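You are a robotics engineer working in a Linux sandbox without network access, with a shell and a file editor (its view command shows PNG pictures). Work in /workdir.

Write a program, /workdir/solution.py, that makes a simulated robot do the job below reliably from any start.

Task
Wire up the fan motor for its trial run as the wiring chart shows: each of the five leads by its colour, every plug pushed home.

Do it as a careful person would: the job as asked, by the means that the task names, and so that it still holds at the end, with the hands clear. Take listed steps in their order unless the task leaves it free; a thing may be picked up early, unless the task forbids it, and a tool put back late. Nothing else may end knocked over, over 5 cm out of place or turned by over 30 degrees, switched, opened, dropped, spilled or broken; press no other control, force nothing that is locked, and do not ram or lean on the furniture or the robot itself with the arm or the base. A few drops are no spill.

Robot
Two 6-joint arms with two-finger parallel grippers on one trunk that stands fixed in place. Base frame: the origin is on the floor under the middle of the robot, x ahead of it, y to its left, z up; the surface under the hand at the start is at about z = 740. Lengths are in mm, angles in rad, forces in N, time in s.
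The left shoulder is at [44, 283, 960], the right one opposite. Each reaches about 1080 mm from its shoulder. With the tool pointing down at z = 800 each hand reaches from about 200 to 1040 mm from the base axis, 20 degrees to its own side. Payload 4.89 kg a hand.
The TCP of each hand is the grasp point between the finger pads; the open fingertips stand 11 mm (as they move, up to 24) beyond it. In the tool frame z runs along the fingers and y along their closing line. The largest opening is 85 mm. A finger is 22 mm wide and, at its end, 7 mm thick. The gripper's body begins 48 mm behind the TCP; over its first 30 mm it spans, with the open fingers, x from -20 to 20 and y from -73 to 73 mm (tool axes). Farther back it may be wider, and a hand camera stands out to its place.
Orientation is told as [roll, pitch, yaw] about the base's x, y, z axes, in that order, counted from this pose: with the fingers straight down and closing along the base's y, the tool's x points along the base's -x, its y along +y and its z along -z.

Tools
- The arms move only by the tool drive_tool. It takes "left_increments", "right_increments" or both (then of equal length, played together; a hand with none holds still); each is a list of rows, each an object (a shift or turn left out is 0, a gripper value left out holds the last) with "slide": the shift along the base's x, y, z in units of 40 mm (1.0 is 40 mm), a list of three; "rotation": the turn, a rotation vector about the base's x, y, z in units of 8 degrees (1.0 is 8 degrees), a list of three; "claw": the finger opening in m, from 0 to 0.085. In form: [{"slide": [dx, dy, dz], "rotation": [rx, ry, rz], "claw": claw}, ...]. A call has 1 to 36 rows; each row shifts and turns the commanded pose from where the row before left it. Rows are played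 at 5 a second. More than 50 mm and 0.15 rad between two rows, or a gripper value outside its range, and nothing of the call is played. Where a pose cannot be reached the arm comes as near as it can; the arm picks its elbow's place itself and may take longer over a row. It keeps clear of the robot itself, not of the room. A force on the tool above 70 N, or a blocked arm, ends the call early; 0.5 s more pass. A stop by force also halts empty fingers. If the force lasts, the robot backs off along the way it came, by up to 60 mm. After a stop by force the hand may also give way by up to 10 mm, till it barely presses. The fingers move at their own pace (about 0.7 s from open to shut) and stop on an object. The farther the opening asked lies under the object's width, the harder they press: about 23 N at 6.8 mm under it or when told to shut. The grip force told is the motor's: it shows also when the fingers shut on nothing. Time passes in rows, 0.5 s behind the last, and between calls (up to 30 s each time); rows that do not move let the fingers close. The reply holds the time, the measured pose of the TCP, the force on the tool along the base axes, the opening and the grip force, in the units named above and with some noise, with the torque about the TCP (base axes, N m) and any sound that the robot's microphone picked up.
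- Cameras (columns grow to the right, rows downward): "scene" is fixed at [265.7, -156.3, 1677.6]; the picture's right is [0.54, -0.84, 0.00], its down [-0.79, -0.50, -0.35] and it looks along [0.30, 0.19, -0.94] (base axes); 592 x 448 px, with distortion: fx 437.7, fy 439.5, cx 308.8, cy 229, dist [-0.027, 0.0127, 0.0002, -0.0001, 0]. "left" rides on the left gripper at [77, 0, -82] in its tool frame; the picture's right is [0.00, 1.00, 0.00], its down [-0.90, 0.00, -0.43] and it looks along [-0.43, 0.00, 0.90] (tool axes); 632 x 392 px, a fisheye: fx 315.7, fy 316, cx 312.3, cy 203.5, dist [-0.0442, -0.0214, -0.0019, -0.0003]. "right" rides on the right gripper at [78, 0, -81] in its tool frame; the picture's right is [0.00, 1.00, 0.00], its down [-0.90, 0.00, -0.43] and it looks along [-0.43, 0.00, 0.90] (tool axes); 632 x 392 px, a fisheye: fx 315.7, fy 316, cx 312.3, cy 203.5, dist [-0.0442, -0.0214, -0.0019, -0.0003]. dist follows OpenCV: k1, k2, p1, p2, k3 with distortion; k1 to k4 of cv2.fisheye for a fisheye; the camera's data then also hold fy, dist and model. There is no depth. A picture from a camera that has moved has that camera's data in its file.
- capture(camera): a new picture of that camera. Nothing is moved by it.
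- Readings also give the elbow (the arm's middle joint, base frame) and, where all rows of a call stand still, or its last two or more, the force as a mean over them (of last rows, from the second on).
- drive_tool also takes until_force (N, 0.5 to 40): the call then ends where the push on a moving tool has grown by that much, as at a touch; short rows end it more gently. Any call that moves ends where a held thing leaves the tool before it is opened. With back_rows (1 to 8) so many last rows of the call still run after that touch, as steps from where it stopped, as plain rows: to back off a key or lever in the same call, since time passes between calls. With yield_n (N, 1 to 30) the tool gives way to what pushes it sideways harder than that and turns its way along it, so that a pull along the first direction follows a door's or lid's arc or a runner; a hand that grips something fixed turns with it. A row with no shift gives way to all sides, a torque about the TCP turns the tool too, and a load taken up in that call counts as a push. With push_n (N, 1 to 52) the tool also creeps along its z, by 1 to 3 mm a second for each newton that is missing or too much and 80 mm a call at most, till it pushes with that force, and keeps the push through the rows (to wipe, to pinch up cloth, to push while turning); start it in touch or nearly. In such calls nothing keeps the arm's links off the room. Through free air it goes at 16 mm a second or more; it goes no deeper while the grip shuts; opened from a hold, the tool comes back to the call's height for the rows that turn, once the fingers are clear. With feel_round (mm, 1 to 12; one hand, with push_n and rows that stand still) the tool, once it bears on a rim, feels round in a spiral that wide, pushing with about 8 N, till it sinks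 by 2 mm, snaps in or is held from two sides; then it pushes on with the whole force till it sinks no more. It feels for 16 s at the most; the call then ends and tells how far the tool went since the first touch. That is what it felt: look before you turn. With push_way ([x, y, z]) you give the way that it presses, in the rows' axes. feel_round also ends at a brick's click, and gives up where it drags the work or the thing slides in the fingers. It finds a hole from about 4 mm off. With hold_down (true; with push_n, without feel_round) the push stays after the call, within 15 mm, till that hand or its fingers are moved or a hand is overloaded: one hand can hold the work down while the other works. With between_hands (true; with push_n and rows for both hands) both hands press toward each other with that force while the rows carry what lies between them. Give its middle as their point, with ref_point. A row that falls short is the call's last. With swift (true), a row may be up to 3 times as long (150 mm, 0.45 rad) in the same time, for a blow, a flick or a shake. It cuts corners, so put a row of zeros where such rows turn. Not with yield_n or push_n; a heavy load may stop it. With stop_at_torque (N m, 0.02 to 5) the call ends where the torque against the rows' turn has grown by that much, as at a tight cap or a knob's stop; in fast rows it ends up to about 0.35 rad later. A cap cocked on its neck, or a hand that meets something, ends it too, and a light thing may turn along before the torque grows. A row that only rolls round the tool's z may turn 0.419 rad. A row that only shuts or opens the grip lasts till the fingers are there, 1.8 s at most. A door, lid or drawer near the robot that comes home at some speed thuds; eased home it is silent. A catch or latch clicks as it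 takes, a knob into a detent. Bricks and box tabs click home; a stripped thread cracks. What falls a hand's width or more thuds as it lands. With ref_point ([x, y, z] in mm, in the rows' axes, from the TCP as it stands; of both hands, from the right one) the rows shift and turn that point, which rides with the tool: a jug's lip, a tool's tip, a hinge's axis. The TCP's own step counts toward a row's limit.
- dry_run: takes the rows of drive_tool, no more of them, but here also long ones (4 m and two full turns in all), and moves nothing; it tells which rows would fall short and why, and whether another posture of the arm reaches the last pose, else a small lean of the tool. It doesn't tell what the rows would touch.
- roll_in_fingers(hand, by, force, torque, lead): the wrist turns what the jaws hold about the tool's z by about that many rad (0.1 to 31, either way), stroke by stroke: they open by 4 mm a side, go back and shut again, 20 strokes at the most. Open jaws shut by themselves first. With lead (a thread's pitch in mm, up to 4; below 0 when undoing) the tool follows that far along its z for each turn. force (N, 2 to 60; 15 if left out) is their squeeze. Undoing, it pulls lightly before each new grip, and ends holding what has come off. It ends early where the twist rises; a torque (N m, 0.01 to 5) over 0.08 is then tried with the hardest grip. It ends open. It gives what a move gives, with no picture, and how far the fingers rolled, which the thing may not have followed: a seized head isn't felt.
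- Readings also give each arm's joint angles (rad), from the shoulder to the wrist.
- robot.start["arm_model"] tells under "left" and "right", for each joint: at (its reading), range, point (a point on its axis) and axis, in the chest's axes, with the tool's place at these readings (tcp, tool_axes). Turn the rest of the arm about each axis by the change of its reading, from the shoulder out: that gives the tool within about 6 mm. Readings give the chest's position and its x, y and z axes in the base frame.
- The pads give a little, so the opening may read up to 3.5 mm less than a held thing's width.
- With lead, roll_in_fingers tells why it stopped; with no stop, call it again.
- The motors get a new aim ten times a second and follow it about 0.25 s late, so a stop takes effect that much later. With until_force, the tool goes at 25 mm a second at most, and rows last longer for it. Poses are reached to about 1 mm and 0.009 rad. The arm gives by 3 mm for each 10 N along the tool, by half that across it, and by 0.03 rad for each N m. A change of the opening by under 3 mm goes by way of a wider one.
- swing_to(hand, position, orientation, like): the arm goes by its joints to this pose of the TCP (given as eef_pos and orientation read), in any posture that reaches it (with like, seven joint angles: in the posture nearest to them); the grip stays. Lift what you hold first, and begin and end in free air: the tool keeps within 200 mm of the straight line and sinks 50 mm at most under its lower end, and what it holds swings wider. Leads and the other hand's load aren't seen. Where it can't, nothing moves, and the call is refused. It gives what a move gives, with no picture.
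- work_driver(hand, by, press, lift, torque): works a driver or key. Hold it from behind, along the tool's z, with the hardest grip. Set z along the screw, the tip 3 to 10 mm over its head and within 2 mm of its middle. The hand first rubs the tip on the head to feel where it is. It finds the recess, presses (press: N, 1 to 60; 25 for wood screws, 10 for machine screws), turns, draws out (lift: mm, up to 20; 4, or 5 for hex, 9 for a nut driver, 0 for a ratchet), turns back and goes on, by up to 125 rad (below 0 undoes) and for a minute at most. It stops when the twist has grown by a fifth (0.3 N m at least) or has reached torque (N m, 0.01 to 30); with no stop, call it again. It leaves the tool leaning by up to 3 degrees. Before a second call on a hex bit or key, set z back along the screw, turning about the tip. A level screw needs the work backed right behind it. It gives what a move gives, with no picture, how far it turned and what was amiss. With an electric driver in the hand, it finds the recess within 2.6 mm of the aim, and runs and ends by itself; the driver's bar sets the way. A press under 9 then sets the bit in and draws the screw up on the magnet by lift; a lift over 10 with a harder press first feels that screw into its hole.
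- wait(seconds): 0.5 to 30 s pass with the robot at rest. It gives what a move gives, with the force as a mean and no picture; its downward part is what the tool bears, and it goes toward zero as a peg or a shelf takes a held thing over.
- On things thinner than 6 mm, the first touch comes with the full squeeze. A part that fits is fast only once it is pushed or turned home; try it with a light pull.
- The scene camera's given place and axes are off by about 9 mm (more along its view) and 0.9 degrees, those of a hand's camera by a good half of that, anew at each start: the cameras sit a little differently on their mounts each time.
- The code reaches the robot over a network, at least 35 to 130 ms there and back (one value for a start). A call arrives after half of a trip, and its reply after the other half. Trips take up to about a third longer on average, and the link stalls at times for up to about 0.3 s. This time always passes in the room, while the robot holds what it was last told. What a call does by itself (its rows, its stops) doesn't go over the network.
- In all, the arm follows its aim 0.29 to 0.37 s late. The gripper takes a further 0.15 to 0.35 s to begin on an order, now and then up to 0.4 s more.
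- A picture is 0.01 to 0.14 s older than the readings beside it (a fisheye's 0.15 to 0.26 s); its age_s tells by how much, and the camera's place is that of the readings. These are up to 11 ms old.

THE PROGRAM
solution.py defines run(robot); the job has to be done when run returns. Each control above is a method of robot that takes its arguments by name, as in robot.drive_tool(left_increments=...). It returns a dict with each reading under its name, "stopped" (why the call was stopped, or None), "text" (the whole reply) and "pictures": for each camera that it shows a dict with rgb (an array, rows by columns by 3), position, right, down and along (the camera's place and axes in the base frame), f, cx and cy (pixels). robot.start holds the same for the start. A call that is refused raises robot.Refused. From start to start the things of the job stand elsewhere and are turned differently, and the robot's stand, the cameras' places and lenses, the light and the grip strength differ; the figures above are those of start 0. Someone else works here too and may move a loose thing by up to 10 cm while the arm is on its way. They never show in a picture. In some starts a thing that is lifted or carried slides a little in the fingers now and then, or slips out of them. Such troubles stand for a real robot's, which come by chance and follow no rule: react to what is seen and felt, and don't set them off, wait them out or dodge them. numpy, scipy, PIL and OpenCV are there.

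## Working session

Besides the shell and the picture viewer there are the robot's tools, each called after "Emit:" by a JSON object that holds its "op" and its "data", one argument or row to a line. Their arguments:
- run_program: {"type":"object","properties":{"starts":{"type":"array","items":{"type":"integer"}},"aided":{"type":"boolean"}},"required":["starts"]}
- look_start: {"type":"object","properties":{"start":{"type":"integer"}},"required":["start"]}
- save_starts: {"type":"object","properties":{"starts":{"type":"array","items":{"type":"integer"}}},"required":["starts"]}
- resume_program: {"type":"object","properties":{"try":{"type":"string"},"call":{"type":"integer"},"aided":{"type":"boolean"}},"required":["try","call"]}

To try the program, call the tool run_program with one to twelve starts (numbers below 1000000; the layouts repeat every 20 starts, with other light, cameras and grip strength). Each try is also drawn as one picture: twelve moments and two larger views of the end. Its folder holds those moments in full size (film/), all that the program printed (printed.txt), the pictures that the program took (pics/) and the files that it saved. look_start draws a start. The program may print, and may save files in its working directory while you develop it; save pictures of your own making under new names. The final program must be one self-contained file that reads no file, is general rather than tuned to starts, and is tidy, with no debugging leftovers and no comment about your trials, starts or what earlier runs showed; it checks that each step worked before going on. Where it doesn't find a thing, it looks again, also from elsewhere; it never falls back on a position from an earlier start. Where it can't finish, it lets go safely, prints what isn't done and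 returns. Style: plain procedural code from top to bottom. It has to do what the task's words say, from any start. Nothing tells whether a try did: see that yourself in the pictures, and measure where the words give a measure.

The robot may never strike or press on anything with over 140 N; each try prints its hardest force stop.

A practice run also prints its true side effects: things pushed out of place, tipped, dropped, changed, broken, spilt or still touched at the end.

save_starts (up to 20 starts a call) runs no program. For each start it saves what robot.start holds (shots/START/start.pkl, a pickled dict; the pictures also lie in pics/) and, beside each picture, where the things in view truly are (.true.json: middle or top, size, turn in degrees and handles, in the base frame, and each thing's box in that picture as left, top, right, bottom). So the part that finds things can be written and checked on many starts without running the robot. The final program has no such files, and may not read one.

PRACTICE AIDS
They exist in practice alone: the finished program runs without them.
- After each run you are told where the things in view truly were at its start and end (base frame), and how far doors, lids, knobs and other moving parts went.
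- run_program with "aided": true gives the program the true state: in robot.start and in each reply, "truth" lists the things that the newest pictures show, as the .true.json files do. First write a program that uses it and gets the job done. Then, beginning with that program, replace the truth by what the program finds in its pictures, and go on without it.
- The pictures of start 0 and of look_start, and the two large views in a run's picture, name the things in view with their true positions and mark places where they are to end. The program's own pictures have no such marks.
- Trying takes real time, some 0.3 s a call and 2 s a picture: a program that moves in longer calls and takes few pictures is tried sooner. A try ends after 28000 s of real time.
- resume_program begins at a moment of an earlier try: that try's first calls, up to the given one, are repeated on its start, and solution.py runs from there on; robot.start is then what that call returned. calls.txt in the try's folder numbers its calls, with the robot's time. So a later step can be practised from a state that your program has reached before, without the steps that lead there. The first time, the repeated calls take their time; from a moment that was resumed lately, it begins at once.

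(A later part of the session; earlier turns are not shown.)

```bash
cd /workdir && cat src/d_job.py
```

```text
# ---------------------------------------------------------------- looking round

def first_sight(job, hand):
    """Looks ahead from several places until the row of sockets shows."""
    for x, y, z in ((540, 90, 930), (600, 30, 920), (480, 170, 960), (640, 150, 920), (440, 0, 930)):
        travel(job, hand, np.array([x, y * SIDE[hand], z, 0.0, -0.55, 0.0]), opening=OPEN)
        view = look(job, hand)
        row = match_socket_row(view)
        if row and len(pixels := socket_pixels(view, *row, reach=8)) >= 5:
            return row, (hand, view.picture, pixels)
    raise Mishap("the sockets were not found")


def survey(job):
    """Measures the row of sockets and the mounts of both hand cameras."""
    sightings = []
    for hand, side in SIDE.items():
        (places, yaw), sighting = first_sight(job, hand)
        if not sightings:
            job.origin, job.yaw = places.mean(0) - SOCKET_Z * UP, yaw
        sightings.append(sighting)
        error = adjust(job, sightings)
        for x, y, z, *angles in ((-100, 200, 125, 0.3 * side, -0.25, -0.5 * side),
                                 (-100, 50, 125, -0.3 * side, -0.25, 0.5 * side),
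                                 (-50, 160, 115, 0.0, 0.0, 0.0)):
            travel(job, hand, bench_pose(job, x, y * side, z, *angles))
            view = look(job, hand)
            places = [socket_place(job, socket) for socket in range(len(SOCKETS))]
            if pixels := socket_pixels(view, places, job.yaw, reach=9):
                sightings.append((hand, view.picture, pixels))
                error = adjust(job, sightings)
        if error > 0.6:
            raise Mishap("the views of the sockets do not agree")


def look_down(job, hand, x, y, height):
    """The loose plugs in view with the camera at that height over a place on the bench."""
    pose = drawn_in(hand, bench_pose(job, x + 59, y, height - 96, pitch=0.2))
    travel(job, hand, pose, opening=OPEN, within=80)
    view = look(job, hand)
    classify(job, view)
    return find_plugs(job, view)


def clear_places(plugs):
    """The different places at which these plugs were clearly seen, the clearest first."""
    places = []
    for plug in sorted(plugs, key=lambda plug: -plug.score):
        if plug.score > 0.65 and all(np.linalg.norm(plug.place - other) > 12 for other in places):
            places.append(plug.place)
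    return places


def scan(job):
    """Notes where the plugs of the leads that are still loose lie in front of the boxes."""
    hand = job.at_work or "left"
    plugs = [plug for y in (140, -125) for plug in look_down(job, hand, -125, y * SIDE[hand], 345)]
    for colour in WIRING:
        if places := clear_places(plug for plug in plugs if plug.colour == colour):
            job.last_seen[colour] = [from_bench(job, place) for place in places[:2]]


def viewpoints(job, colour):
    """Where to look for a lead's plugs: first where it was last, then all over the bench."""
    last = np.mean(job.last_seen.get(colour, [[-125.0, 0.0, 0.0]]), 0)
    yield min(last[0], -100), last[1], 290
    for xs, ys, height in (((-125, -290, -440), (160, -160), 350),
                           ((-90, -220, -360), (290, 0, -290), 270)):
        for x, y in sorted(itertools.product(xs, ys),
                           key=lambda spot: (spot[1] * last[1] < 0, np.hypot(*(spot - last[:2])))):
            yield x, y, height


# ---------------------------------------------------------------- what to do next

def empty_sockets(job, colour):
    return [socket for socket in WIRING[colour] if socket not in job.plugged]


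def finished_leads(job):
    return [colour for colour in WIRING if not empty_sockets(job, colour)]


def cover(place, loops):
    """How far (0 to 1) a place on the bench lies under the loops of these finished leads."""
    x, y, _ = place
    spans = [SOCKET_Y[list(WIRING[colour])] for colour in loops]
    return (x > -235) * ramp(min((max(y - left, right - y) for left, right in spans), default=99),
                             42, 22)


def choose_step(job, leads):
    """The next lead to handle, and whether it is only to be set aside.

    A plug under a finished loop cannot be lifted without tugging at that loop. So the leads are
    put in the order that covers the fewest plugs, and those still in the way are set aside first.
    """
    def cost(plan):
        aside, order = plan
        total = sum(2.0 + job.mishaps[colour] for colour in aside)
        for rank, colour in enumerate(aside + order):
            loops = finished_leads(job) + list(order[:max(0, rank - len(aside))])
            covers = [cover(place, loops) for place in job.last_seen.get(colour, [])] or [0.0]
            begun = len(empty_sockets(job, colour)) == 1 or job.mishaps[colour] == 1
            total += (12 * min(covers) + 3 * max(covers)
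                      + rank * (2 * begun - job.mishaps[colour] // 2))
        return total

    movable = [colour for colour in leads
               if len(empty_sockets(job, colour)) == 2 and colour not in job.aside.values()]
    plans = [(aside, order) for count in range(len(SIDE) - len(job.aside) + 1)
             for aside in itertools.permutations(movable, count)
             for order in itertools.permutations(sorted(set(leads) - set(aside)))]
    aside, order = min(plans, key=cost)
    return (aside + order)[0], bool(aside)


# ---------------------------------------------------------------- taking a plug

def hand_at(socket):
    return "left" if SOCKET_Y[socket] > 0 else "right"


def usual_hand(colour):
    return "left" if SOCKET_Y[list(WIRING[colour])].mean() > 0 else "right"


def merit(job, plug):
    """Over 1 for a plug that is clearly seen, lies free and has given no trouble."""
    failures = sum(np.linalg.norm(plug.place - place) < 20 for place in job.failed_at[plug.colour])
    return (ramp(plug.score, 0.5, 0.75) + ramp(min(plug.room), 11, 24) - 0.6 * failures
            - 0.6 * cover(from_bench(job, plug.place), finished_leads(job))
            + 0.2 * reaches(usual_hand(plug.colour), plug.place) - 0.7)


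def clear_of_boxes(job, plug):
    """Whether the gripper's knuckles pass the boxes on the way down to this plug."""
    turn = plug.yaw - job.yaw
    return from_bench(job, plug.place)[0] < -58 * abs(np.sin(turn)) - 14 * abs(np.cos(turn))


def choose_plug(job, colour, hand):
    """Looks for the lead's loose plugs; gives the one that is best to take, or None."""
    plugs = []
    for count, (x, y, height) in enumerate(viewpoints(job, colour)):
        if y * SIDE[hand] < -170:
            hand = "left" if y > 0 else "right"
        plugs += [plug for plug in look_down(job, hand, x, y, height) if plug.colour == colour]
        best = max((plug for plug in plugs if clear_of_boxes(job, plug)),
                   key=lambda plug: merit(job, plug), default=None)
        all_seen = len(clear_places(plugs)) >= len(empty_sockets(job, colour))
        if count and all_seen or best and merit(job, best) > (0.9 if count < 2 else 0.3):
            break
    return best


def grip_pose(plug, yaw, height):
    place = plug.place - (GRIP_DEPTH - PLUG_BODY / 2) * heading(plug.yaw)
    return np.r_[place + (height - PLUG_RADIUS) * UP, 0.0, 0.0, yaw]


def look_closely(job, hand, plug, yaw):
    """Hovers over the plug until it shows right under the hand; gives it and the hand's yaw."""
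    for _ in range(3):
        travel(job, hand, shifted(grip_pose(plug, yaw, HOVER), 12 * heading(yaw)), opening=AJAR)
        view = look(job, hand)
        classify(job, view)
        near = min((other for other in find_plugs(job, view) if other.colour == plug.colour),
                   key=lambda other: np.linalg.norm(other.place - plug.place), default=None)
        if near is None or abs(turn := wrap(near.yaw - plug.yaw)) > 0.7:
            break
        moved, plug, yaw = np.linalg.norm(near.place - plug.place), near, yaw + turn
        if moved < 12 and abs(turn) < 0.2:
            return plug, yaw
    raise Mishap(f"the {plug.colour} plug is not where it was")


def take(job, hand, plug, yaw):
    """Grips a plug that lies on the bench."""
    job.tried = plug
    plug, yaw = look_closely(job, hand, plug, yaw)
    room = min(plug.room)
    clearance = 1.2 if room >= 17 else 4.6
    pose = grip_pose(plug, yaw, FINGERTIP + clearance)
    move(job, hand, shifted(pose, 60 * UP), shifted(pose, 17 * UP), step=10, within=1.2,
         opening=np.clip(2 * (room - 9), 19, AJAR), until_force=10)
    shift(job, hand, pose[:3] - pose_of(job, hand)[:3], until_force=7)
    if pose_of(job, hand)[2] > pose[2] + 5.5 - clearance + 1:
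        raise Mishap(f"something is in the way beside the {plug.colour} plug")
    set_fingers(job, hand, 0)
    if not holds_plug(job, hand) or job.reading[hand + "_grip_width"] > 14.2:
        raise Mishap(f"the {plug.colour} plug was not gripped cleanly")
    job.held = SimpleNamespace(hand=hand, colour=plug.colour, taken_at=pose_of(job, hand))


def put_down(job, held, pose):
    """Lays a held plug on the bench and leaves it."""
    move(job, held.hand, shifted(pose, 70 * UP), shifted(pose, 35 * UP), step=30)
    shift(job, held.hand, -34 * UP, until_force=7)
    job.last_seen[held.colour] = [from_bench(job, pose[:3])]
    job.held = None
    set_fingers(job, held.hand, AJAR)


def let_go(job):
    """After a mishap: puts a held plug back where it lay, and raises the open hand."""
    hand, held, job.held = job.at_work, job.held, None
    if hand is None:
        return
    try:
        if held and job.reading[hand + "_grip_width"] > 2:
            now, back = pose_of(job, hand), -heading(job.yaw)
            if now[2] < job.origin[2] + HOVER:
                move(job, hand, shifted(now, 22 * back), shifted(now, 30 * back + 60 * UP),
                     step=15, within=15)
            put_down(job, held, held.taken_at)
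    except Mishap as mishap:
        print(f"Could not put the plug back: {mishap}.")
    set_fingers(job, hand, AJAR)
    shift(job, hand, max(0.0, job.origin[2] + HOVER - pose_of(job, hand)[2]) * UP, step=20)


# ---------------------------------------------------------------- carrying

def hang_and_lay(job, landing, end, end_yaw):
    """Lifts the held lead clear of the others, sets its far plug down at one place on the bench
    and lays it out from there to another, over which the hand stops."""
    hand = job.held.hand
    start = pose_of(job, hand)
    move(job, hand, *[drawn_in(hand, shifted(start, rise * UP)) for rise in
                      np.linspace(40, job.origin[2] + HANG_HEIGHT - start[2], 6)], step=30, within=15)
    way = np.subtract(end, landing)
    yaw = np.arctan2(way[1], way[0])
    under = landing + HANG_BACK * heading(yaw)[:2]
    lay = [bench_pose(job, *(under + share * (end - under)), height,
                      yaw=yaw + (end_yaw - yaw) * ramp(share, 0.65, 1))
           for share, height in ((0, HANG_HEIGHT), (0.03, 385), (0.36, 320), (0.64, 240),
                                 (0.85, 165), (1, 105))]
    move(job, hand, lay[0], step=30, within=15)
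    drive(job, hand, still(5))
    job.last_seen[job.held.colour] = [np.r_[under, 0.0]]
    move(job, hand, *lay[1:], step=22, within=15)


def swing_round(job, anchor, goal):
    """Carries the held plug to a pose on an arc that keeps the lead slack from its other end."""
    start, fixed = job.held.taken_at, socket_place(job, anchor)
    outward = np.sign(from_bench(job, goal[:3])[1] - SOCKET_Y[anchor]) * heading(job.yaw + np.pi / 2)
    bow = min(1.0, abs(goal[5] - start[5]) / 2.5)
    arc = [shifted(start, 35 * UP)]
    for share in np.linspace(0.1, 1, 10):
        pose = shifted(start + share * (goal - start),
                       np.sin(np.pi * share) * (45 * bow * outward + 55 * UP) + 55 * (1 - share) * UP)
        pose[:3] = fixed + (pose[:3] - fixed) * min(1, TETHER / np.linalg.norm(pose[:3] - fixed))
        arc.append(pose)
    move(job, job.held.hand, *arc, step=30, within=15)


# ---------------------------------------------------------------- plugging in

def push_of(job, hand):
    return -force_on(job, hand) @ heading(job.yaw)


def way_left(job, hand, home):
    return (home[:3] - pose_of(job, hand)[:3]) @ heading(job.yaw)


def press_home(job, hand, home):
    """Presses the plug in until it takes a firm push, and eases off."""
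    ahead = heading(job.yaw)
    shift(job, hand, (way_left(job, hand, home) + 5 - 0.3 * push_of(job, hand)) * ahead, step=3)
    for _ in range(3):
        if push_of(job, hand) < 17:
            shift(job, hand, 2.5 * ahead)
    shift(job, hand, -0.3 * (push_of(job, hand) - 1) * ahead)


def insert(job, socket):
    """Brings the held plug's pin into a socket and presses it home."""
    hand, colour, ahead = job.held.hand, job.held.colour, heading(job.yaw)
    height = job.held.taken_at[2] - job.origin[2] - PLUG_RADIUS + SOCKET_Z
    home = bench_pose(job, -GRIP_DEPTH, SOCKET_Y[socket], height)
    move(job, hand, shifted(home, -(PIN + 10) * ahead), step=20, within=0.9)
    view = look(job, hand)
    classify(job, view)
    rear = view.tcp - (PLUG_BODY - GRIP_DEPTH) * ahead - (height - SOCKET_Z) * UP
    slip = find_shoulder(view, colour, rear, job.yaw)
    if slip is None or abs(slip) > 3.5:
        raise Mishap(f"the {colour} plug has shifted in the fingers")
    home = shifted(home, -slip * ahead)
    job.snapped = False
    shift(job, hand, home[:3] - 6 * ahead - pose_of(job, hand)[:3], step=3, until_force=13)
    if way_left(job, hand, home) > PIN - 6 and socket in job.missed:
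        drive(job, hand, still(3), push_n=12, push_way=ahead.tolist(), feel_round=6)
    if way_left(job, hand, home) > PIN - 6:
        job.missed.add(socket)
        raise Mishap(f"the {colour} plug did not find {SOCKETS[socket]}")
    press_home(job, hand, home)
    if not job.snapped:
        shift(job, hand, -2 * ahead)
        if push_of(job, hand) > -3:
            raise Mishap(f"the {colour} plug is not fast in {SOCKETS[socket]}")
    job.held = None
    job.plugged.add(socket)
    set_fingers(job, hand, AJAR)
    check_plug(job, hand, colour, socket, doubtful=not job.snapped)


def gap_at(job, view, colour, socket):
    """How far a plug stands out of its socket in a classified view, or None if it is not seen."""
    rear = on_bench(job, -PLUG_BODY, SOCKET_Y[socket], SOCKET_Z)
    ahead = find_shoulder(view, colour, rear, job.yaw)
    return None if ahead is None else -ahead


def grip_in_socket(job, hand, socket, gap):
    """Grips a plug that stands that far out of its socket; gives the hand's pose for home."""
    home = bench_pose(job, -GRIP_DEPTH, SOCKET_Y[socket], SOCKET_Z + FINGERTIP - PLUG_RADIUS)
    grip = shifted(home, -gap * heading(job.yaw))
    travel(job, hand, shifted(grip, 55 * UP), opening=AJAR, within=3)
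    move(job, hand, grip, step=10, within=1.0, until_force=10)
    set_fingers(job, hand, 0)
    if not holds_plug(job, hand):
        raise Mishap(f"the plug in {SOCKETS[socket]} was not gripped")
    return home


def check_plug(job, hand, colour, socket, doubtful=False):
    """Looks whether a plug is home, presses it again if not, and forgets it if it is gone."""
    for _ in range(3):
        for x, y, z in ((-20, 0, 125), (0, 25, 135), (-35, -25, 115)):
            travel(job, hand, bench_pose(job, x, SOCKET_Y[socket] + y, z), opening=AJAR)
            view = look(job, hand)
            classify(job, view)
            gap = gap_at(job, view, colour, socket)
            if gap is not None:
                break
        if gap is None or gap > PIN - 3:
            job.plugged.discard(socket)
            raise Mishap(f"the {colour} plug is not in {SOCKETS[socket]}")
        if gap < 2.0 and not doubtful:
            return
        doubtful = False
        press_home(job, hand, grip_in_socket(job, hand, socket, gap))
        set_fingers(job, hand, AJAR)
    raise Mishap(f"the {colour} plug does not go home in {SOCKETS[socket]}")


def move_plug(job, plug, yaw, goal):
    """Shifts a plug that no hand can take all the way: it is gripped from whichever end the
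    wrist allows, and laid down at the goal pose."""
    for hand, flip in itertools.product(SIDE, (0, np.pi, -np.pi)):
        if all(reaches(hand, place) and wrist_allows(hand, place, angle + flip)
               for place, angle in ((plug.place, yaw), (goal[:3], goal[5]))):
            take(job, hand, plug, yaw + flip)
            move(job, hand, shifted(job.held.taken_at, 70 * UP), step=25)
            put_down(job, job.held, goal + [0, 0, 0, 0, 0, flip])
            return
    raise Mishap(f"the {plug.colour} plug is out of reach")


def fits(job, hand, plug, yaw, socket):
    return (reaches(hand, plug.place) and wrist_allows(hand, plug.place, yaw)
            and reaches(hand, on_bench(job, -GRIP_DEPTH, SOCKET_Y[socket], 0)))


def first_socket(colour, hand):
    """Each hand starts with the socket on its own side, which suits its wrist for the second."""
    return WIRING[colour][hand == "right"]


def lay_and_insert(job):
    socket = first_socket(job.held.colour, job.held.hand)
    y = SOCKET_Y[socket]
    hang_and_lay(job, (-415, y - 140 * SIDE[job.held.hand]), (-62, y), 0.0)
    insert(job, socket)


def plug_first_end(job, plug):
    """Lays the lead out from this plug, or first brings the plug where a hand can do that."""
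    for hand in sorted(SIDE, key=lambda hand: hand != usual_hand(plug.colour)):
        if fits(job, hand, plug, plug.yaw, first_socket(plug.colour, hand)):
            take(job, hand, plug, plug.yaw)
            lay_and_insert(job)
            return
    x, y, _ = from_bench(job, plug.place)
    yaw = np.clip(wrap(plug.yaw - job.yaw), -1.5, 1.5)
    move_plug(job, plug, plug.yaw, bench_pose(job, min(x, -200), 0.6 * y, FINGERTIP + 1, yaw=yaw))


def plug_second_end(job, plug, anchor, socket):
    """The plug is turned toward its socket's side, so that the lead ends in a plain loop."""
    side = np.sign(SOCKET_Y[socket] - SOCKET_Y[anchor])
    yaw = job.yaw + side * ((side * (plug.yaw - job.yaw) + 1.3) % (2 * np.pi) - 1.3)
    for hand in sorted(SIDE, key=lambda hand: SIDE[hand] * side):
        if fits(job, hand, plug, yaw, socket):
            take(job, hand, plug, yaw)
            swing_round(job, anchor, bench_pose(job, -60, SOCKET_Y[socket], 105))
            insert(job, socket)
            return
    goal = bench_pose(job, -320, SOCKET_Y[anchor] + 130 * side, FINGERTIP + 1, yaw=2.2 * side)
    move_plug(job, plug, yaw, goal)


def lay_anew(job, colour, socket):
    """Gets at a far plug that cannot be taken where it is, by unplugging the lead's other end."""
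    hand = hand_at(socket)
    check_plug(job, hand, colour, socket)
    grip_in_socket(job, hand, socket, 0.0)
    shift(job, hand, -(PIN + 14) * heading(job.yaw), step=3)
    if not holds_plug(job, hand):
        raise Mishap(f"the {colour} plug did not come out of {SOCKETS[socket]}")
    job.plugged.discard(socket)
    job.failed_at[colour].clear()
    job.held = SimpleNamespace(hand=hand, colour=colour,
                               taken_at=bench_pose(job, -260, SOCKET_Y[socket], FINGERTIP))
    lay_and_insert(job)


# ---------------------------------------------------------------- the job

def set_aside(job, colour):
    """Lays a lead in a free near corner of the bench until its turn comes."""
    hands = sorted(set(SIDE) - set(job.aside), key=lambda hand: hand != usual_hand(colour))
    plug = choose_plug(job, colour, hands[0])
    for hand in hands:
        if plug and reaches(hand, plug.place) and wrist_allows(hand, plug.place, plug.yaw):
            side = SIDE[hand]
            take(job, hand, plug, plug.yaw)
            hang_and_lay(job, (-425, 530 * side), (-305, 255 * side), -1.1 * side)
            height = job.held.taken_at[2] - job.origin[2]
            put_down(job, job.held, bench_pose(job, -300, 245 * side, height, yaw=-1.1 * side))
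            job.aside[hand] = colour
            return
    raise Mishap(f"the {colour} lead cannot be set aside")


def wire(job, colour):
    """Plugs in both ends of a lead."""
    job.aside = {hand: other for hand, other in job.aside.items() if other != colour}
    for _ in range(5):
        empty = empty_sockets(job, colour)
        if len(empty) == 2:
            plug = choose_plug(job, colour, usual_hand(colour))
            if plug is None:
                raise Mishap(f"no {colour} plug was found that can be taken")
            plug_first_end(job, plug)
        elif empty:
            plug = choose_plug(job, colour, job.at_work or usual_hand(colour))
            anchor = sum(WIRING[colour]) - empty[0]
            if plug and merit(job, plug) > 0.2:
                plug_second_end(job, plug, anchor, empty[0])
            else:
                lay_anew(job, colour, anchor)
    if empty_sockets(job, colour):
        raise Mishap(f"the {colour} plug could not be brought round")


def attempt(job, step, *arguments):
    """Runs a step; after a mishap, says so and lets go. Gives whether it worked."""
    job.tried = None
    try:
        step(job, *arguments)
        return True
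    except Mishap as mishap:
        print(f"Trouble: {mishap}.")
        if job.tried:
            job.failed_at[job.tried.colour].append(job.tried.place)
        let_go(job)
        return False


def wire_all(job):
    """Works through the leads until each is plugged in or has failed too often."""
    for _ in range(40):
        leads = [colour for colour in WIRING
                 if empty_sockets(job, colour) and job.mishaps[colour] < 8]
        if not leads:
            return
        if len(set(leads) - set(job.aside.values())) > 1 or job.aside:
            attempt(job, scan)
        colour, aside = choose_step(job, leads)
        if not attempt(job, set_aside if aside else wire, colour):
            job.mishaps[colour] += 1


def check_all(job):
    """The sockets whose plugs are seen to be home."""
    colours = {socket: colour for colour in WIRING for socket in WIRING[colour]}
    return {socket for socket in sorted(job.plugged, reverse=job.at_work == "right")
            if attempt(job, check_plug, hand_at(socket), colours[socket], socket)}


def run(robot):
    job = SimpleNamespace(
        robot=robot, reading=robot.start, snapped=False, at_work="right", held=None,
        origin=BENCH_Z * UP, yaw=0.0, mount={hand: np.zeros(6) for hand in SIDE},
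        last_seen={}, aside={}, plugged=set(), missed=set(), tried=None,
        failed_at={colour: [] for colour in WIRING}, mishaps=dict.fromkeys(WIRING, 0))
    home = set()
    if attempt(job, survey) or attempt(job, survey):
        for _ in range(3):
            wire_all(job)
            home = check_all(job)
            if len(home) == len(SOCKETS):
                break
    if job.at_work:
        attempt(job, park, job.at_work)
    for colour, sockets in WIRING.items():
        for socket in set(sockets) - home:
            print(f"Not done: the {colour} lead is not home in {SOCKETS[socket]}.")
    if len(home) == len(SOCKETS):
        print("All five leads are plugged home as the chart shows.")
```

```bash
cd /workdir && cat src/c_see.py && cat dev/hooks.py && cat mkres.py && cat build.py && tail -60 solution.py
```

```text
# ---------------------------------------------------------------- pictures

def make_view(picture, mount):
    """A picture with its camera's place and axes, corrected for how it sits on its mount."""
    axes = np.array([picture["right"], picture["down"], picture["along"]], float)
    return SimpleNamespace(
        picture=picture, place=np.asarray(picture["position"]) + mount[:3] @ axes,
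        axes=Rotation.from_rotvec(mount[3:] / 100).as_matrix() @ axes)


def look(job, hand):
    """A view from the hand's camera, taken once the hand is at rest."""
    drive(job, hand, still(1))
    view = make_view(job.robot.capture(camera=hand)["pictures"][hand], job.mount[hand])
    pose = pose_of(job, hand)
    view.tcp, view.tool = pose[:3], turn_of(pose).as_matrix() * [-1, 1, -1]
    view.opening = job.reading[hand + "_grip_width"]
    return view


def project(view, points):
    """The pixels at which base-frame points appear."""
    picture = view.picture
    x, y, z = np.moveaxis((points - view.place) @ view.axes.T, -1, 0)
    k = picture.get("dist", np.zeros(5))
    if picture.get("model") == "fisheye":
        radius = np.maximum(np.hypot(x, y), 1e-9)
        angle = np.minimum(np.arctan2(radius, z), 1.3)
        scale = angle * np.polyval([k[3], k[2], k[1], k[0], 1], angle ** 2) / radius
    else:
        z = np.maximum(z, 1e-3)
        scale = np.polyval([k[4], k[1], k[0], 1], np.minimum((x * x + y * y) / z ** 2, 4)) / z
    return np.stack([picture["f"] * x * scale + picture["cx"],
                     picture.get("fy", picture["f"]) * y * scale + picture["cy"]], -1)


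def sample(view, image, points):
    """The image's values at base-frame points; 0 outside the picture."""
    pixels = project(view, points).astype(np.float32).reshape(len(points), -1, 2)
    values = cv2.remap(image, pixels[..., 0], pixels[..., 1], cv2.INTER_LINEAR)
    return values.reshape(points.shape[:-1] + image.shape[2:])


def grid(centre, first_axis, first, second_axis, second):
    return centre + first[:, None, None] * first_axis + second[None, :, None] * second_axis


def free_pixels(view):
    """Where the picture shows the room: inside the lens circle and short of the fingertips."""
    rgb = view.picture["rgb"]
    lit = ndimage.binary_erosion(cv2.blur(rgb.max(2), (9, 9)) > 12, iterations=8, border_value=1)
    tips = view.tcp + view.tool @ [14.0, 0.0, FINGERTIP + 2 - max(0.0, view.opening - 45) / 4]
    lit[int(project(view, tips)[1]):] = False
    return lit


def half_height(strength, least):
    """A map that falls off where a colour has half its strength nearby, so blur adds no width."""
    return ramp(strength / np.maximum(ndimage.maximum_filter(strength, 9), least), 0.3, 0.7)


def classify(job, view):
    """Adds a map (0 to 1) of each lead's colour to the view.

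    Colours are taken relative to the wood, which cancels the light and the camera's cast.
    """
    view.free = free_pixels(view).astype(np.float32)
    rgb = cv2.GaussianBlur(view.picture["rgb"].astype(np.float32), (0, 0), 0.6) + 4
    bench = grid(on_bench(job, 0, 0, 0), heading(job.yaw), np.arange(-480.0, -10, 3),
                 heading(job.yaw + np.pi / 2), np.arange(-370.0, 370, 3))
    near = np.linalg.norm((bench - view.place)[..., :2], axis=-1) < view.place[2] - job.origin[2]
    wood = sample(view, rgb, bench)[near & (sample(view, view.free, bench) > 0.99)]
    if len(wood) < 100:
        wood = rgb[view.free > 0]
    red, green, blue = np.moveaxis(rgb / np.median(wood, 0), -1, 0)
    warm, cool = np.log(red / green), np.log(blue / red)
    bare = ((np.abs(warm) < 0.07) & (np.abs(cool) < 0.09)) * view.free
    light = (cv2.blur(green * bare, (81, 81)) + 0.02) / (cv2.blur(bare, (81, 81)) + 0.02)
    grey = ramp(cool, 0.06, 0.16) * ramp(cool, 0.75, 0.55) * ramp(warm, 0.08, 0.0)
    view.colours = {
        "red": half_height((red - green) / light * ramp(warm, 0.15, 0.3), 0.55),
        "yellow": half_height((green - blue) / light * ramp(warm, 0.42, 0.28), 0.55),
        "blue": half_height((blue - red) / light * ramp(cool, 0.45, 0.7), 0.9),
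        "white": ramp(blue / light, 1.25, 1.9) * grey,
    }
    dark = ramp(blue / light, 1.0, 0.65) * grey
    sheen = ndimage.maximum_filter(ndimage.minimum_filter(dark, 3), 9) * grey
    view.colours["black"] = np.maximum(dark, sheen)


# ---------------------------------------------------------------- sockets

def brightness(view):
    return np.log(view.picture["rgb"].max(2).astype(np.float32) + 6)


def dark_discs(view):
    """Places at socket height, as x + iy, where an upright dark disc of a socket's size shows."""
    points = grid((BENCH_Z + SOCKET_Z) * UP, heading(0), np.arange(500.0, 1000, 1.5),
                  heading(np.pi / 2), np.arange(-480.0, 480, 1.5))
    image = brightness(view)
    ring = [np.array([0, np.cos(a), np.sin(a)]) for a in np.arange(8) * np.pi / 4]
    inside = np.sort([sample(view, image, points + 5.3 * way) for way in ring], 0)[-2]
    around = np.sort([sample(view, image, points + 12.0 * way) for way in ring], 0)[1]
    contrast = cv2.GaussianBlur(around - inside, (0, 0), 1.0)
    peaks = (contrast == ndimage.maximum_filter(contrast, 15)) & (contrast > 0.15)
    best = points[peaks][np.argsort(-contrast[peaks])[:20]]
    return best[:, 0] + 1j * best[:, 1]


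def match_socket_row(view):
    """Rough places of the ten sockets and the yaw of their row, or None."""
    discs = dark_discs(view)
    best, found = 6.5, None
    for one, other in itertools.permutations(discs, 2):
        for a, b in itertools.combinations(range(len(SOCKETS)), 2):
            turn = (one - other) / (1j * (SOCKET_Y[a] - SOCKET_Y[b]))
            if b - a < 3 or abs(abs(turn) - 1) > 0.15 or abs(np.angle(turn)) > 0.45:
                continue
            row = one + turn * 1j * (SOCKET_Y - SOCKET_Y[a])
            score = ramp(np.abs(row[:, None] - discs).min(1), 9, 3).sum()
            if score > best:
                places = np.stack([row.real, row.imag, np.full(len(row), BENCH_Z + SOCKET_Z)], 1)
                best, found = score, (places, np.angle(turn))
    return found


def socket_pixels(view, places, yaw, reach):
    """The pixel of the middle of each empty socket that shows within reach of its place."""
    step, left, image = 0.25, heading(yaw + np.pi / 2), brightness(view)
    span = np.arange(-12, 12.1, step)
    disc = ramp(np.hypot(span[:, None], span), 7.1, 8.6).astype(np.float32)
    span = np.arange(-12 - reach, 12.1 + reach, step)
    found = {}
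    for socket, place in enumerate(places):
        ray = place - view.place
        if ray @ heading(yaw) < 0.4 * np.linalg.norm(ray):
            continue
        patch = sample(view, image, grid(place, UP, span, left, span))
        match = cv2.matchTemplate(patch, disc, cv2.TM_CCOEFF_NORMED)
        i, j = np.unravel_index(match.argmax(), match.shape)
        if match[i, j] > 0.75 and 0 < min(i, j) and max(i, j) < len(match) - 1:
            up, over = [step * (index + (a - c) / (2 * (a - 2 * b + c))) - reach for index, (a, b, c)
                        in ((i, match[i - 1:i + 2, j]), (j, match[i, j - 1:j + 2]))]
            found[socket] = project(view, place + up * UP + over * left)
    return found


def adjust(job, sightings):
    """Fits the socket row and both camera mounts to all sightings; gives the error in pixels."""
    def apply(values):
        job.origin, job.yaw = values[:3], values[3] / 100
        job.mount = {"left": values[4:10], "right": values[10:]}

    def errors(values):
        apply(values)
        terms = [values[4:] * np.tile([0.04, 0.04, 0.04, 0.25, 0.25, 0.25], 2)]
        for hand, picture, pixels in sightings:
            places = np.array([socket_place(job, socket) for socket in pixels])
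            seen = project(make_view(picture, job.mount[hand]), places)
            terms.append((seen - list(pixels.values())).ravel())
        return np.concatenate(terms)

    guess = np.r_[job.origin, job.yaw * 100, job.mount["left"], job.mount["right"]]
    fit = least_squares(errors, guess, loss="soft_l1", f_scale=0.5)
    apply(fit.x)
    return np.median(np.abs(fit.fun[12:]))


# ---------------------------------------------------------------- plugs

def patch(along, across):
    """Sample points of a rectangle in a plug's own axes, as along + i across."""
    return (np.linspace(*along)[:, None] + 1j * np.linspace(*across)).ravel()


def mirrored(points):
    return np.r_[points, points.conj()]


BODY = patch((-14, 14, 9), (-5, 5, 5))
FLANKS = mirrored(patch((-13, 13, 7), (8.5, 11, 2)))
ENDS = mirrored(np.r_[patch((-22, -17, 4), (5.5, 7.5, 2)), patch((17, 22, 4), (4.5, 6.5, 2))])
TAIL = patch((-30, -17, 6), (0, 0, 1))


def map_values(image, points):
    """The values of a map with one cell per mm at points given as row + i column."""
    return ndimage.map_coordinates(image, [points.real, points.imag], order=1)


def fit_plug(image, centre):
    """The best fit of a plug's outline near a cell of a colour map: score, middle, direction.

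    A plug has its cable at the back; what runs on at both ends is only cable.
    """
    angle = 0.0
    for shift, swing, turns in ((7.5, np.pi, 25), (2.5, 0.2, 7), (0.9, 0.06, 7)):
        centres = centre + patch((-shift, shift, 7), (-shift, shift, 7))
        angles = angle + np.linspace(-swing, swing, turns)
        body, flanks, ends, tail = [
            map_values(image, centres[:, None, None] + np.exp(1j * angles)[:, None] * part).mean(2)
            for part in (BODY, FLANKS, ENDS, TAIL)]
        score = body - 0.6 * flanks - 0.6 * ends + 0.15 * (tail - 1)
        i, j = np.unravel_index(score.argmax(), score.shape)
        centre, angle = centres[i], angles[j]
    arcs = np.arange(18.0, 52, 2)[:, None] * np.exp(1j * np.linspace(-0.45, 0.45, 41))
    arcs[:6] = np.abs(arcs[:6]) + 1j * np.linspace(-1.5, 1.5, 41)
    ahead, behind = [map_values(image, centre + way * np.exp(1j * angle) * arcs).max(1)
                     for way in (1, -1)]
    through = min(ahead[9:].mean(), behind[9:].mean())
    return score[i, j] - 0.25 * through, centre, angle + np.pi * (ahead.sum() > behind.sum())


def room_beside(view, colour, place, yaw):
    """How far from a plug's axis the bench is free for a finger, to its left and to its right."""
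    across, along = np.arange(0, 30.1, 0.5), np.arange(-18.0, 24)
    room = []
    for way in (1, -1):
        points = grid(place, heading(yaw + way * np.pi / 2), across, heading(yaw), along)
        hits = np.zeros(len(across), bool)
        for name, image in view.colours.items():
            margin = 11.0 if name == colour else 9.5 if name in ("black", "white") else 0.0
            solid = ndimage.binary_opening(sample(view, image, points) > 0.55, np.ones((5, 3)))
            hits |= solid.any(1) & (across >= margin)
        room.append(across[hits.argmax()] if hits.any() else across[-1])
    return room


def in_socket(job, view, colour, place):
    """Whether what shows at this place on the bench is a plug up in its socket."""
    camera, seen = from_bench(job, view.place), from_bench(job, place)
    x, y, _ = camera + (seen - camera) * (SOCKET_Z - camera[2]) / (seen[2] - camera[2])
    return any(socket in job.plugged and x > -45 and abs(y - SOCKET_Y[socket]) < 13
               for socket in WIRING[colour])


def find_plugs(job, view):
    """The plugs that lie loose on the bench in a classified view."""
    ahead, left = heading(job.yaw), heading(job.yaw + np.pi / 2)
    half = 0.85 * (view.place[2] - job.origin[2])
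    corner = from_bench(job, view.place)[:2] - half
    span = np.arange(2 * half)
    points = grid(on_bench(job, *corner, PLUG_RADIUS), ahead, span, left, span)
    usable = sample(view, view.free, points) > 0.99
    inner = ndimage.distance_transform_edt(usable) > 20
    x, y = corner[0] + span[:, None], corner[1] + span
    usable &= (x < -2) & (np.abs(y) < 395) | (x < -270)
    disc = cv2.getStructuringElement(cv2.MORPH_ELLIPSE, (13, 13)).astype(np.float32)
    plugs = []
    for colour in WIRING:
        image = sample(view, view.colours[colour], points) * usable
        image = cv2.morphologyEx(image, cv2.MORPH_CLOSE, np.ones((5, 5)))
        thick = cv2.GaussianBlur(cv2.filter2D(image, -1, disc / disc.sum()), (0, 0), 2)
        peaks = (thick == ndimage.maximum_filter(thick, 17)) & (thick > 0.55) & inner
        fits = [fit_plug(image, complex(*cell)) for cell in np.argwhere(peaks)[:60]]
        taken = []
        for score, centre, angle in sorted(fits, key=lambda fit: -fit[0]):
            if score < 0.55 or any(abs(centre - other) < 12 for other in taken):
                continue
            taken.append(centre)
            place = on_bench(job, corner[0] + centre.real, corner[1] + centre.imag, PLUG_RADIUS)
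            if map_values(inner, np.array([centre]))[0] and not in_socket(job, view, colour, place):
                yaw = wrap(job.yaw + angle)
                plugs.append(SimpleNamespace(colour=colour, place=place, yaw=yaw, score=score,
                                             room=room_beside(view, colour, place, yaw)))
    return plugs


def find_shoulder(view, colour, expected, yaw):
    """How far ahead of its expected place the rear of a level plug's body shows, or None.

    Seen from behind, the outline of the rear face is its lower part, below the cable.
    """
    along = np.arange(-26.0, 22, 0.25)
    points = grid(expected - 5.2 * UP, heading(yaw), along,
                  heading(yaw + np.pi / 2), np.arange(-11.0, 11.1, 0.25))
    width = sample(view, view.colours[colour], points).sum(1) * 0.25
    step = np.r_[-np.ones(20), 0, np.ones(20)] / 20
    rise = ndimage.correlate1d(np.clip(width, 5.5, 12.0), step, mode="nearest")
    edge = rise.argmax()
    return along[edge] if rise[edge] > 2.5 and 20 < edge < len(along) - 20 else None




# ======== dev hooks
import json as _json, time as _time, traceback as _tb
np.set_printoptions(precision=1, suppress=True, linewidth=200)
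_LOG = open('log.txt', 'w', buffering=1); _RD = open('views.jsonl', 'w', buffering=1)
_S = SimpleNamespace(depth=0, job=None, n=0, t=0, truth=None)
def _log(*a): print('  ' * _S.depth + ' '.join(str(x) for x in a), file=_LOG)
def _fmt(x):
    if isinstance(x, SimpleNamespace) and hasattr(x, 'room'):
        return f'<{x.colour} {from_bench(_S.job, x.place)[:2]} {np.degrees(x.yaw):.0f}d s{x.score:.2f} r{x.room[0]:.0f}/{x.room[1]:.0f}>'
    if isinstance(x, SimpleNamespace): return ''
    if isinstance(x, (list, tuple)): return '[' + ' '.join(_fmt(y) for y in x) + ']'
    if isinstance(x, (float, np.floating)): return f'{x:.2f}'
    return str(x)
def _trace(name, args=True, result=False):
    fn = globals()[name]
    def wrapped(*a, **k):
        if a and hasattr(a[0], 'robot'): _S.job = a[0]
        if args: _log(f'> {name}', *[_fmt(x) for x in a[1:]], f'#{_S.n} t={_S.t}')
        _S.depth += 1
        try: r = fn(*a, **k)
        except Mishap as m:
            if not hasattr(m, 'said'): m.said = 1; _log('!! MISHAP', m, f'#{_S.n}')
            raise
        finally: _S.depth -= 1
        if result: _log(f'= {name}', _fmt(r))
        return r
    globals()[name] = wrapped
for _n in 'survey wire set_aside scan take put_down let_go hang_and_lay swing_round insert press_home check_plug move_plug look_down lay_anew grip_in_socket'.split(): _trace(_n)
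for _n in 'find_plugs find_shoulder choose_step choose_plug adjust'.split(): _trace(_n, False, True)
class _Robot:
    def __init__(s, r): s._r = r; s.start = r.start; s.Refused = r.Refused; s.last = r.start
    def drive_tool(s, **k):
        r = s._r.drive_tool(**k); _S.n += 1; s.last = r; _S.t = r['t']
        h = 'left' if 'left_increments' in k else 'right'
        rows = k[h + '_increments']
        extra = [x for x in r['text'].split('\n') if not x.startswith(('left', 'right', 't:', 'chest', 'stops so far', 'head pan'))]
        opt = {a: b for a, b in k.items() if 'incr' not in a and a != 'push_way'}
        p = np.array(r[h + '_eef_pos']); p = from_bench(_S.job, p) if _S.job else p
        if len(rows) > 1 or extra:
            _log(f". #{_S.n} {h[0]}{len(rows)} p={p} yaw={r[h + '_orientation'][2]:.2f} F={r[h + '_contact_force']} w={r[h + '_grip_width']} {opt or ''} {(r['stopped'] or '')[:110]} {[e[:160] for e in extra if not e.startswith('stopped')] or ''}")
        return r
    def capture(s, camera):
        r = s._r.capture(camera=camera); _S.n += 1; job = _S.job
        _RD.write(_json.dumps(dict(n=_S.n, hand=camera, reading={k: v for k, v in s.last.items() if k.startswith(camera)}, origin=list(job.origin), yaw=job.yaw,
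                                   mount=list(job.mount[camera]), plugged=sorted(job.plugged), truth=r.get('truth'))) + '\n')
        if r.get('truth') and job.held:
            for t in r['truth']:
                if t['name'] == job.held.colour + ' plug' and np.linalg.norm(np.array(t['centre']) - s.last[camera + '_eef_pos']) < 50:
                    _log('T held', np.array(t['centre']) - s.last[camera + '_eef_pos'], t['yaw'], t['tilt'])
        return r
_run = run
def run(robot):
    t0 = _time.time()
    try: _run(_Robot(robot))
    except Exception: _log(_tb.format_exc()); print(_tb.format_exc()[-600:])
    j = _S.job; _log('origin', j.origin, j.yaw, j.mount)
    print(f'sim {_S.t} real {_time.time() - t0:.0f} calls {_S.n}')
# mkres.py RUN n at_work "python body lines"  -> dev build that resumes with the job state of that moment
import sys,json,subprocess,textwrap
run,n,hand,body=sys.argv[1],int(sys.argv[2]),sys.argv[3],sys.argv[4]
V=[json.loads(l) for l in open(f'/workdir/runs/{run}/views.jsonl')]
v=[x for x in V if x['n']<=n][-1]; mount={h:([[0.0]*6]+[x['mount'] for x in V if x['hand']==h])[-1] for h in ('left','right')}
open('/workdir/dev/res.py','w').write(f'''
def _run(robot):
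    _S.n = {n}
    job = SimpleNamespace(robot=robot, reading=robot.start, snapped=False, at_work={hand!r}, held=None,
        origin=np.array({v['origin']}), yaw={v['yaw']}, mount={{h: np.array(m) for h, m in {mount}.items()}},
        last_seen={{}}, aside={{}}, plugged=set({v['plugged']}), missed=set(), tried=None,
        failed_at={{colour: [] for colour in WIRING}}, mishaps=dict.fromkeys(WIRING, 0))
    _S.job = job
'''+textwrap.indent(body,'    ')+'\n')
subprocess.run(['python3','/workdir/build.py','dev','/workdir/dev/res.py'])
import sys,glob
s=''.join(open(f).read() for f in sorted(glob.glob('/workdir/src/*.py')))
if sys.argv[1]!='final':
    s+=open('/workdir/dev/hooks.py').read()
    for f in sys.argv[2:]: s+=open(f).read()
open('/workdir/solution.py','w').write(s)
compile(s,'solution.py','exec'); print(len(s.split('\n')),'lines')
        return r
    globals()[name] = wrapped
for _n in 'survey wire set_aside scan take put_down let_go hang_and_lay swing_round insert press_home check_plug move_plug look_down lay_anew grip_in_socket'.split(): _trace(_n)
for _n in 'find_plugs find_shoulder choose_step choose_plug adjust'.split(): _trace(_n, False, True)
class _Robot:
    def __init__(s, r): s._r = r; s.start = r.start; s.Refused = r.Refused; s.last = r.start
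    def drive_tool(s, **k):
        r = s._r.drive_tool(**k); _S.n += 1; s.last = r; _S.t = r['t']
        h = 'left' if 'left_increments' in k else 'right'
        rows = k[h + '_increments']
        extra = [x for x in r['text'].split('\n') if not x.startswith(('left', 'right', 't:', 'chest', 'stops so far', 'head pan'))]
        opt = {a: b for a, b in k.items() if 'incr' not in a and a != 'push_way'}
        p = np.array(r[h + '_eef_pos']); p = from_bench(_S.job, p) if _S.job else p
        if len(rows) > 1 or extra:
            _log(f". #{_S.n} {h[0]}{len(rows)} p={p} yaw={r[h + '_orientation'][2]:.2f} F={r[h + '_contact_force']} w={r[h + '_grip_width']} {opt or ''} {(r['stopped'] or '')[:110]} {[e[:160] for e in extra if not e.startswith('stopped')] or ''}")
        return r
    def capture(s, camera):
        r = s._r.capture(camera=camera); _S.n += 1; job = _S.job
        _RD.write(_json.dumps(dict(n=_S.n, hand=camera, reading={k: v for k, v in s.last.items() if k.startswith(camera)}, origin=list(job.origin), yaw=job.yaw,
                                   mount=list(job.mount[camera]), plugged=sorted(job.plugged), truth=r.get('truth'))) + '\n')
        if r.get('truth') and job.held:
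            for t in r['truth']:
                if t['name'] == job.held.colour + ' plug' and np.linalg.norm(np.array(t['centre']) - s.last[camera + '_eef_pos']) < 50:
                    _log('T held', np.array(t['centre']) - s.last[camera + '_eef_pos'], t['yaw'], t['tilt'])
        return r
_run = run
def run(robot):
    t0 = _time.time()
    try: _run(_Robot(robot))
    except Exception: _log(_tb.format_exc()); print(_tb.format_exc()[-600:])
    j = _S.job; _log('origin', j.origin, j.yaw, j.mount)
    print(f'sim {_S.t} real {_time.time() - t0:.0f} calls {_S.n}')

def _run(robot):
    _S.n = 88
    job = SimpleNamespace(robot=robot, reading=robot.start, snapped=False, at_work='right', held=None,
        origin=np.array([720.2481400007728, 6.6578898473786055, 739.1703950915779]), yaw=0.0005795375992530416, mount={h: np.array(m) for h, m in {'left': [0.17244696665185416, 3.1675944527288924, 8.771375701105292, -0.20787269318543158, -0.4942940017271847, 0.45484450702041246], 'right': [6.540219440198756, 4.875723351785311, -4.692548789998846, -0.4953586630051687, -0.019784728140460794, 1.0764279521922018]}.items()},
        last_seen={}, aside={}, plugged=set([]), missed=set(), tried=None,
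        failed_at={colour: [] for colour in WIRING}, mishaps=dict.fromkeys(WIRING, 0))
    _S.job = job

    h = "left"
    def T(s):
        _log("##", s, from_bench(job, pose_of(job, h)[:3]), force_on(job, h), job.reading["left_grip_width"], job.reading["left_finger_force"]); look(job, h)
    job.last_seen["red"] = [np.array([-300, 245, 0])]
    plug = min((p for p in look_down(job, h, -300, 245, 290) if p.colour == "red"), key=lambda p: p.place[1])
    plug, yaw = look_closely(job, h, plug, plug.yaw)
    for under in (0.6, 1.2):
        pose = grip_pose(plug, yaw, FINGERTIP + 4.6)
        move(job, h, shifted(pose, 17 * UP), pose, step=10, within=1.0, opening=AJAR, until_force=10)
        set_fingers(job, h, 0)
        job.held = SimpleNamespace(hand=h, colour="red", taken_at=pose_of(job, h)); T("gripped")
        set_fingers(job, h, job.reading["left_grip_width"] - under); T("weak")
        shift(job, h, -3.5 * UP, step=1.5); T("pressed")
        shift(job, h, -1.5 * UP, step=1.5); T("pressed more")
        set_fingers(job, h, 0); T("firm")
        shift(job, h, 20 * UP); T("lifted")
        shift(job, h, -17 * UP); job.held = None; set_fingers(job, h, AJAR)
        plug, yaw = look_closely(job, h, plug, yaw)
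```

Emit:
{"op": "resume_program", "data": {
  "try": "009_start6",
  "call": 88,
  "aided": true
}}

```text
start 6: the program ran to its end; ended at 229 s after 57 calls; force stops 0; side effects: none; picture: runs/014_start6/film.png
truly, at the start (base frame, mm): red lead middle [493.0, 78.0, 744.0]; red plug middle [582.0, 146.0, 746.0], turned -66.0 degrees; red plug middle [602.0, 93.0, 747.0], turned -67.0 degrees; yellow lead middle [542.0, -108.0, 743.0]; yellow plug middle [645.0, -65.0, 746.0], turned -82.0 degrees; yellow plug middle [652.0, -121.0, 746.0], turned -82.0 degrees; black lead middle [467.0, 222.0, 743.0]; black plug middle [558.0, 285.0, 746.0], turned -70.0 degrees; black plug middle [577.0, 232.0, 746.0], turned -70.0 degrees; blue lead middle [510.0, -228.0, 743.0]; blue plug middle [618.0, -199.0, 746.0], turned -89.0 degrees; blue plug middle [618.0, -255.0, 746.0], turned -89.0 degrees; white lead middle [531.0, 18.0, 744.0]; white plug middle [641.0, 33.0, 746.0], turned -96.0 degrees; white plug middle [635.0, -20.0, 746.0], turned -98.0 degrees; short fan blade middle [620.0, 431.0, 748.0], turned 0.0 degrees
truly, at the end (base frame, mm): red lead middle [305.0, 355.0, 745.0]; red plug middle [319.0, 519.0, 746.0], turned -8.0 degrees; red plug middle [424.0, 247.0, 750.0], turned -126.0 degrees; yellow lead middle [305.0, -334.0, 743.0]; yellow plug middle [424.0, -232.0, 747.0], turned -49.0 degrees; yellow plug middle [329.0, -489.0, 746.0], turned -166.0 degrees; black lead middle [466.0, 222.0, 743.0]; black plug middle [557.0, 285.0, 746.0], turned -70.0 degrees; black plug middle [577.0, 232.0, 746.0], turned -70.0 degrees; blue lead middle [511.0, -229.0, 743.0]; blue plug middle [618.0, -199.0, 746.0],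 turned -89.0 degrees; blue plug middle [618.0, -255.0, 746.0], turned -89.0 degrees; white lead middle [563.0, 74.0, 743.0]; white plug middle [654.0, 28.0, 746.0], turned -138.0 degrees; white plug middle [636.0, -16.0, 746.0], turned -129.0 degrees; short fan blade middle [620.0, 431.0, 748.0], turned 0.0 degrees
sim 228.8 real 149 calls 145
```

```bash
cd /workdir && grep -E "##|T held|MISHAP|Error" runs/014_start6/log.txt
```

```text
## gripped [-300.2  240.7   28.7] [-0.2 -0.4  1.2] 12.9 39.7
T held [  3.1  -2.2 -17.9] -129.0 80
## weak [-300.3  240.6   28.6] [-0.1 -0.6  1.6] 12.9 2.7
T held [  3.2  -3.1 -17.8] -129.0 79
## pressed [-300.3  240.5   28.3] [-1.1  0.4  8.4] 12.9 3.0
T held [  3.2  -3.  -17.5] -129.0 79
## pressed more [-300.3  240.5   28.1] [-2.   1.8 11.6] 12.9 2.5
T held [  4.2  -3.  -17.3] -129.0 78
## firm [-300.3  240.5   28.1] [-1.9  0.6 11.6] 12.9 32.4
T held [  4.2  -3.  -17.3] -129.0 78
## lifted [-300.3  241.1   43. ] [ 0.2 -0.1 -0.9] 12.9 32.0
T held [  4.1  -2.6 -17.3] -129.0 78
## gripped [-299.9  241.3   28.6] [-0.9  0.4  4.4] 12.9 38.9
T held [  2.8  -1.8 -17.8] -128.0 81
## weak [-300.   241.2   28.7] [-1.5 -0.3  1.4] 12.9 5.2
T held [  2.9  -2.7 -17.9] -128.0 80
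## pressed [-300.1  241.1   28.4] [ 1.2 -0.1  8.2] 12.9 4.9
T held [  3.   -2.6 -17.6] -128.0 81
## pressed more [-300.1  241.1   28.3] [ 1.4 -0.4 10.9] 12.9 4.9
T held [  3.   -2.6 -17.5] -128.0 81
## firm [-300.   241.    28.3] [-0.3  0.4 12. ] 12.9 33.8
T held [  2.9  -2.5 -17.5] -128.0 80
## lifted [-301.4  241.5   44. ] [-0.4 -0.6  0.2] 12.9 33.5
T held [  3.3  -2.  -18.2] -128.0 80
```

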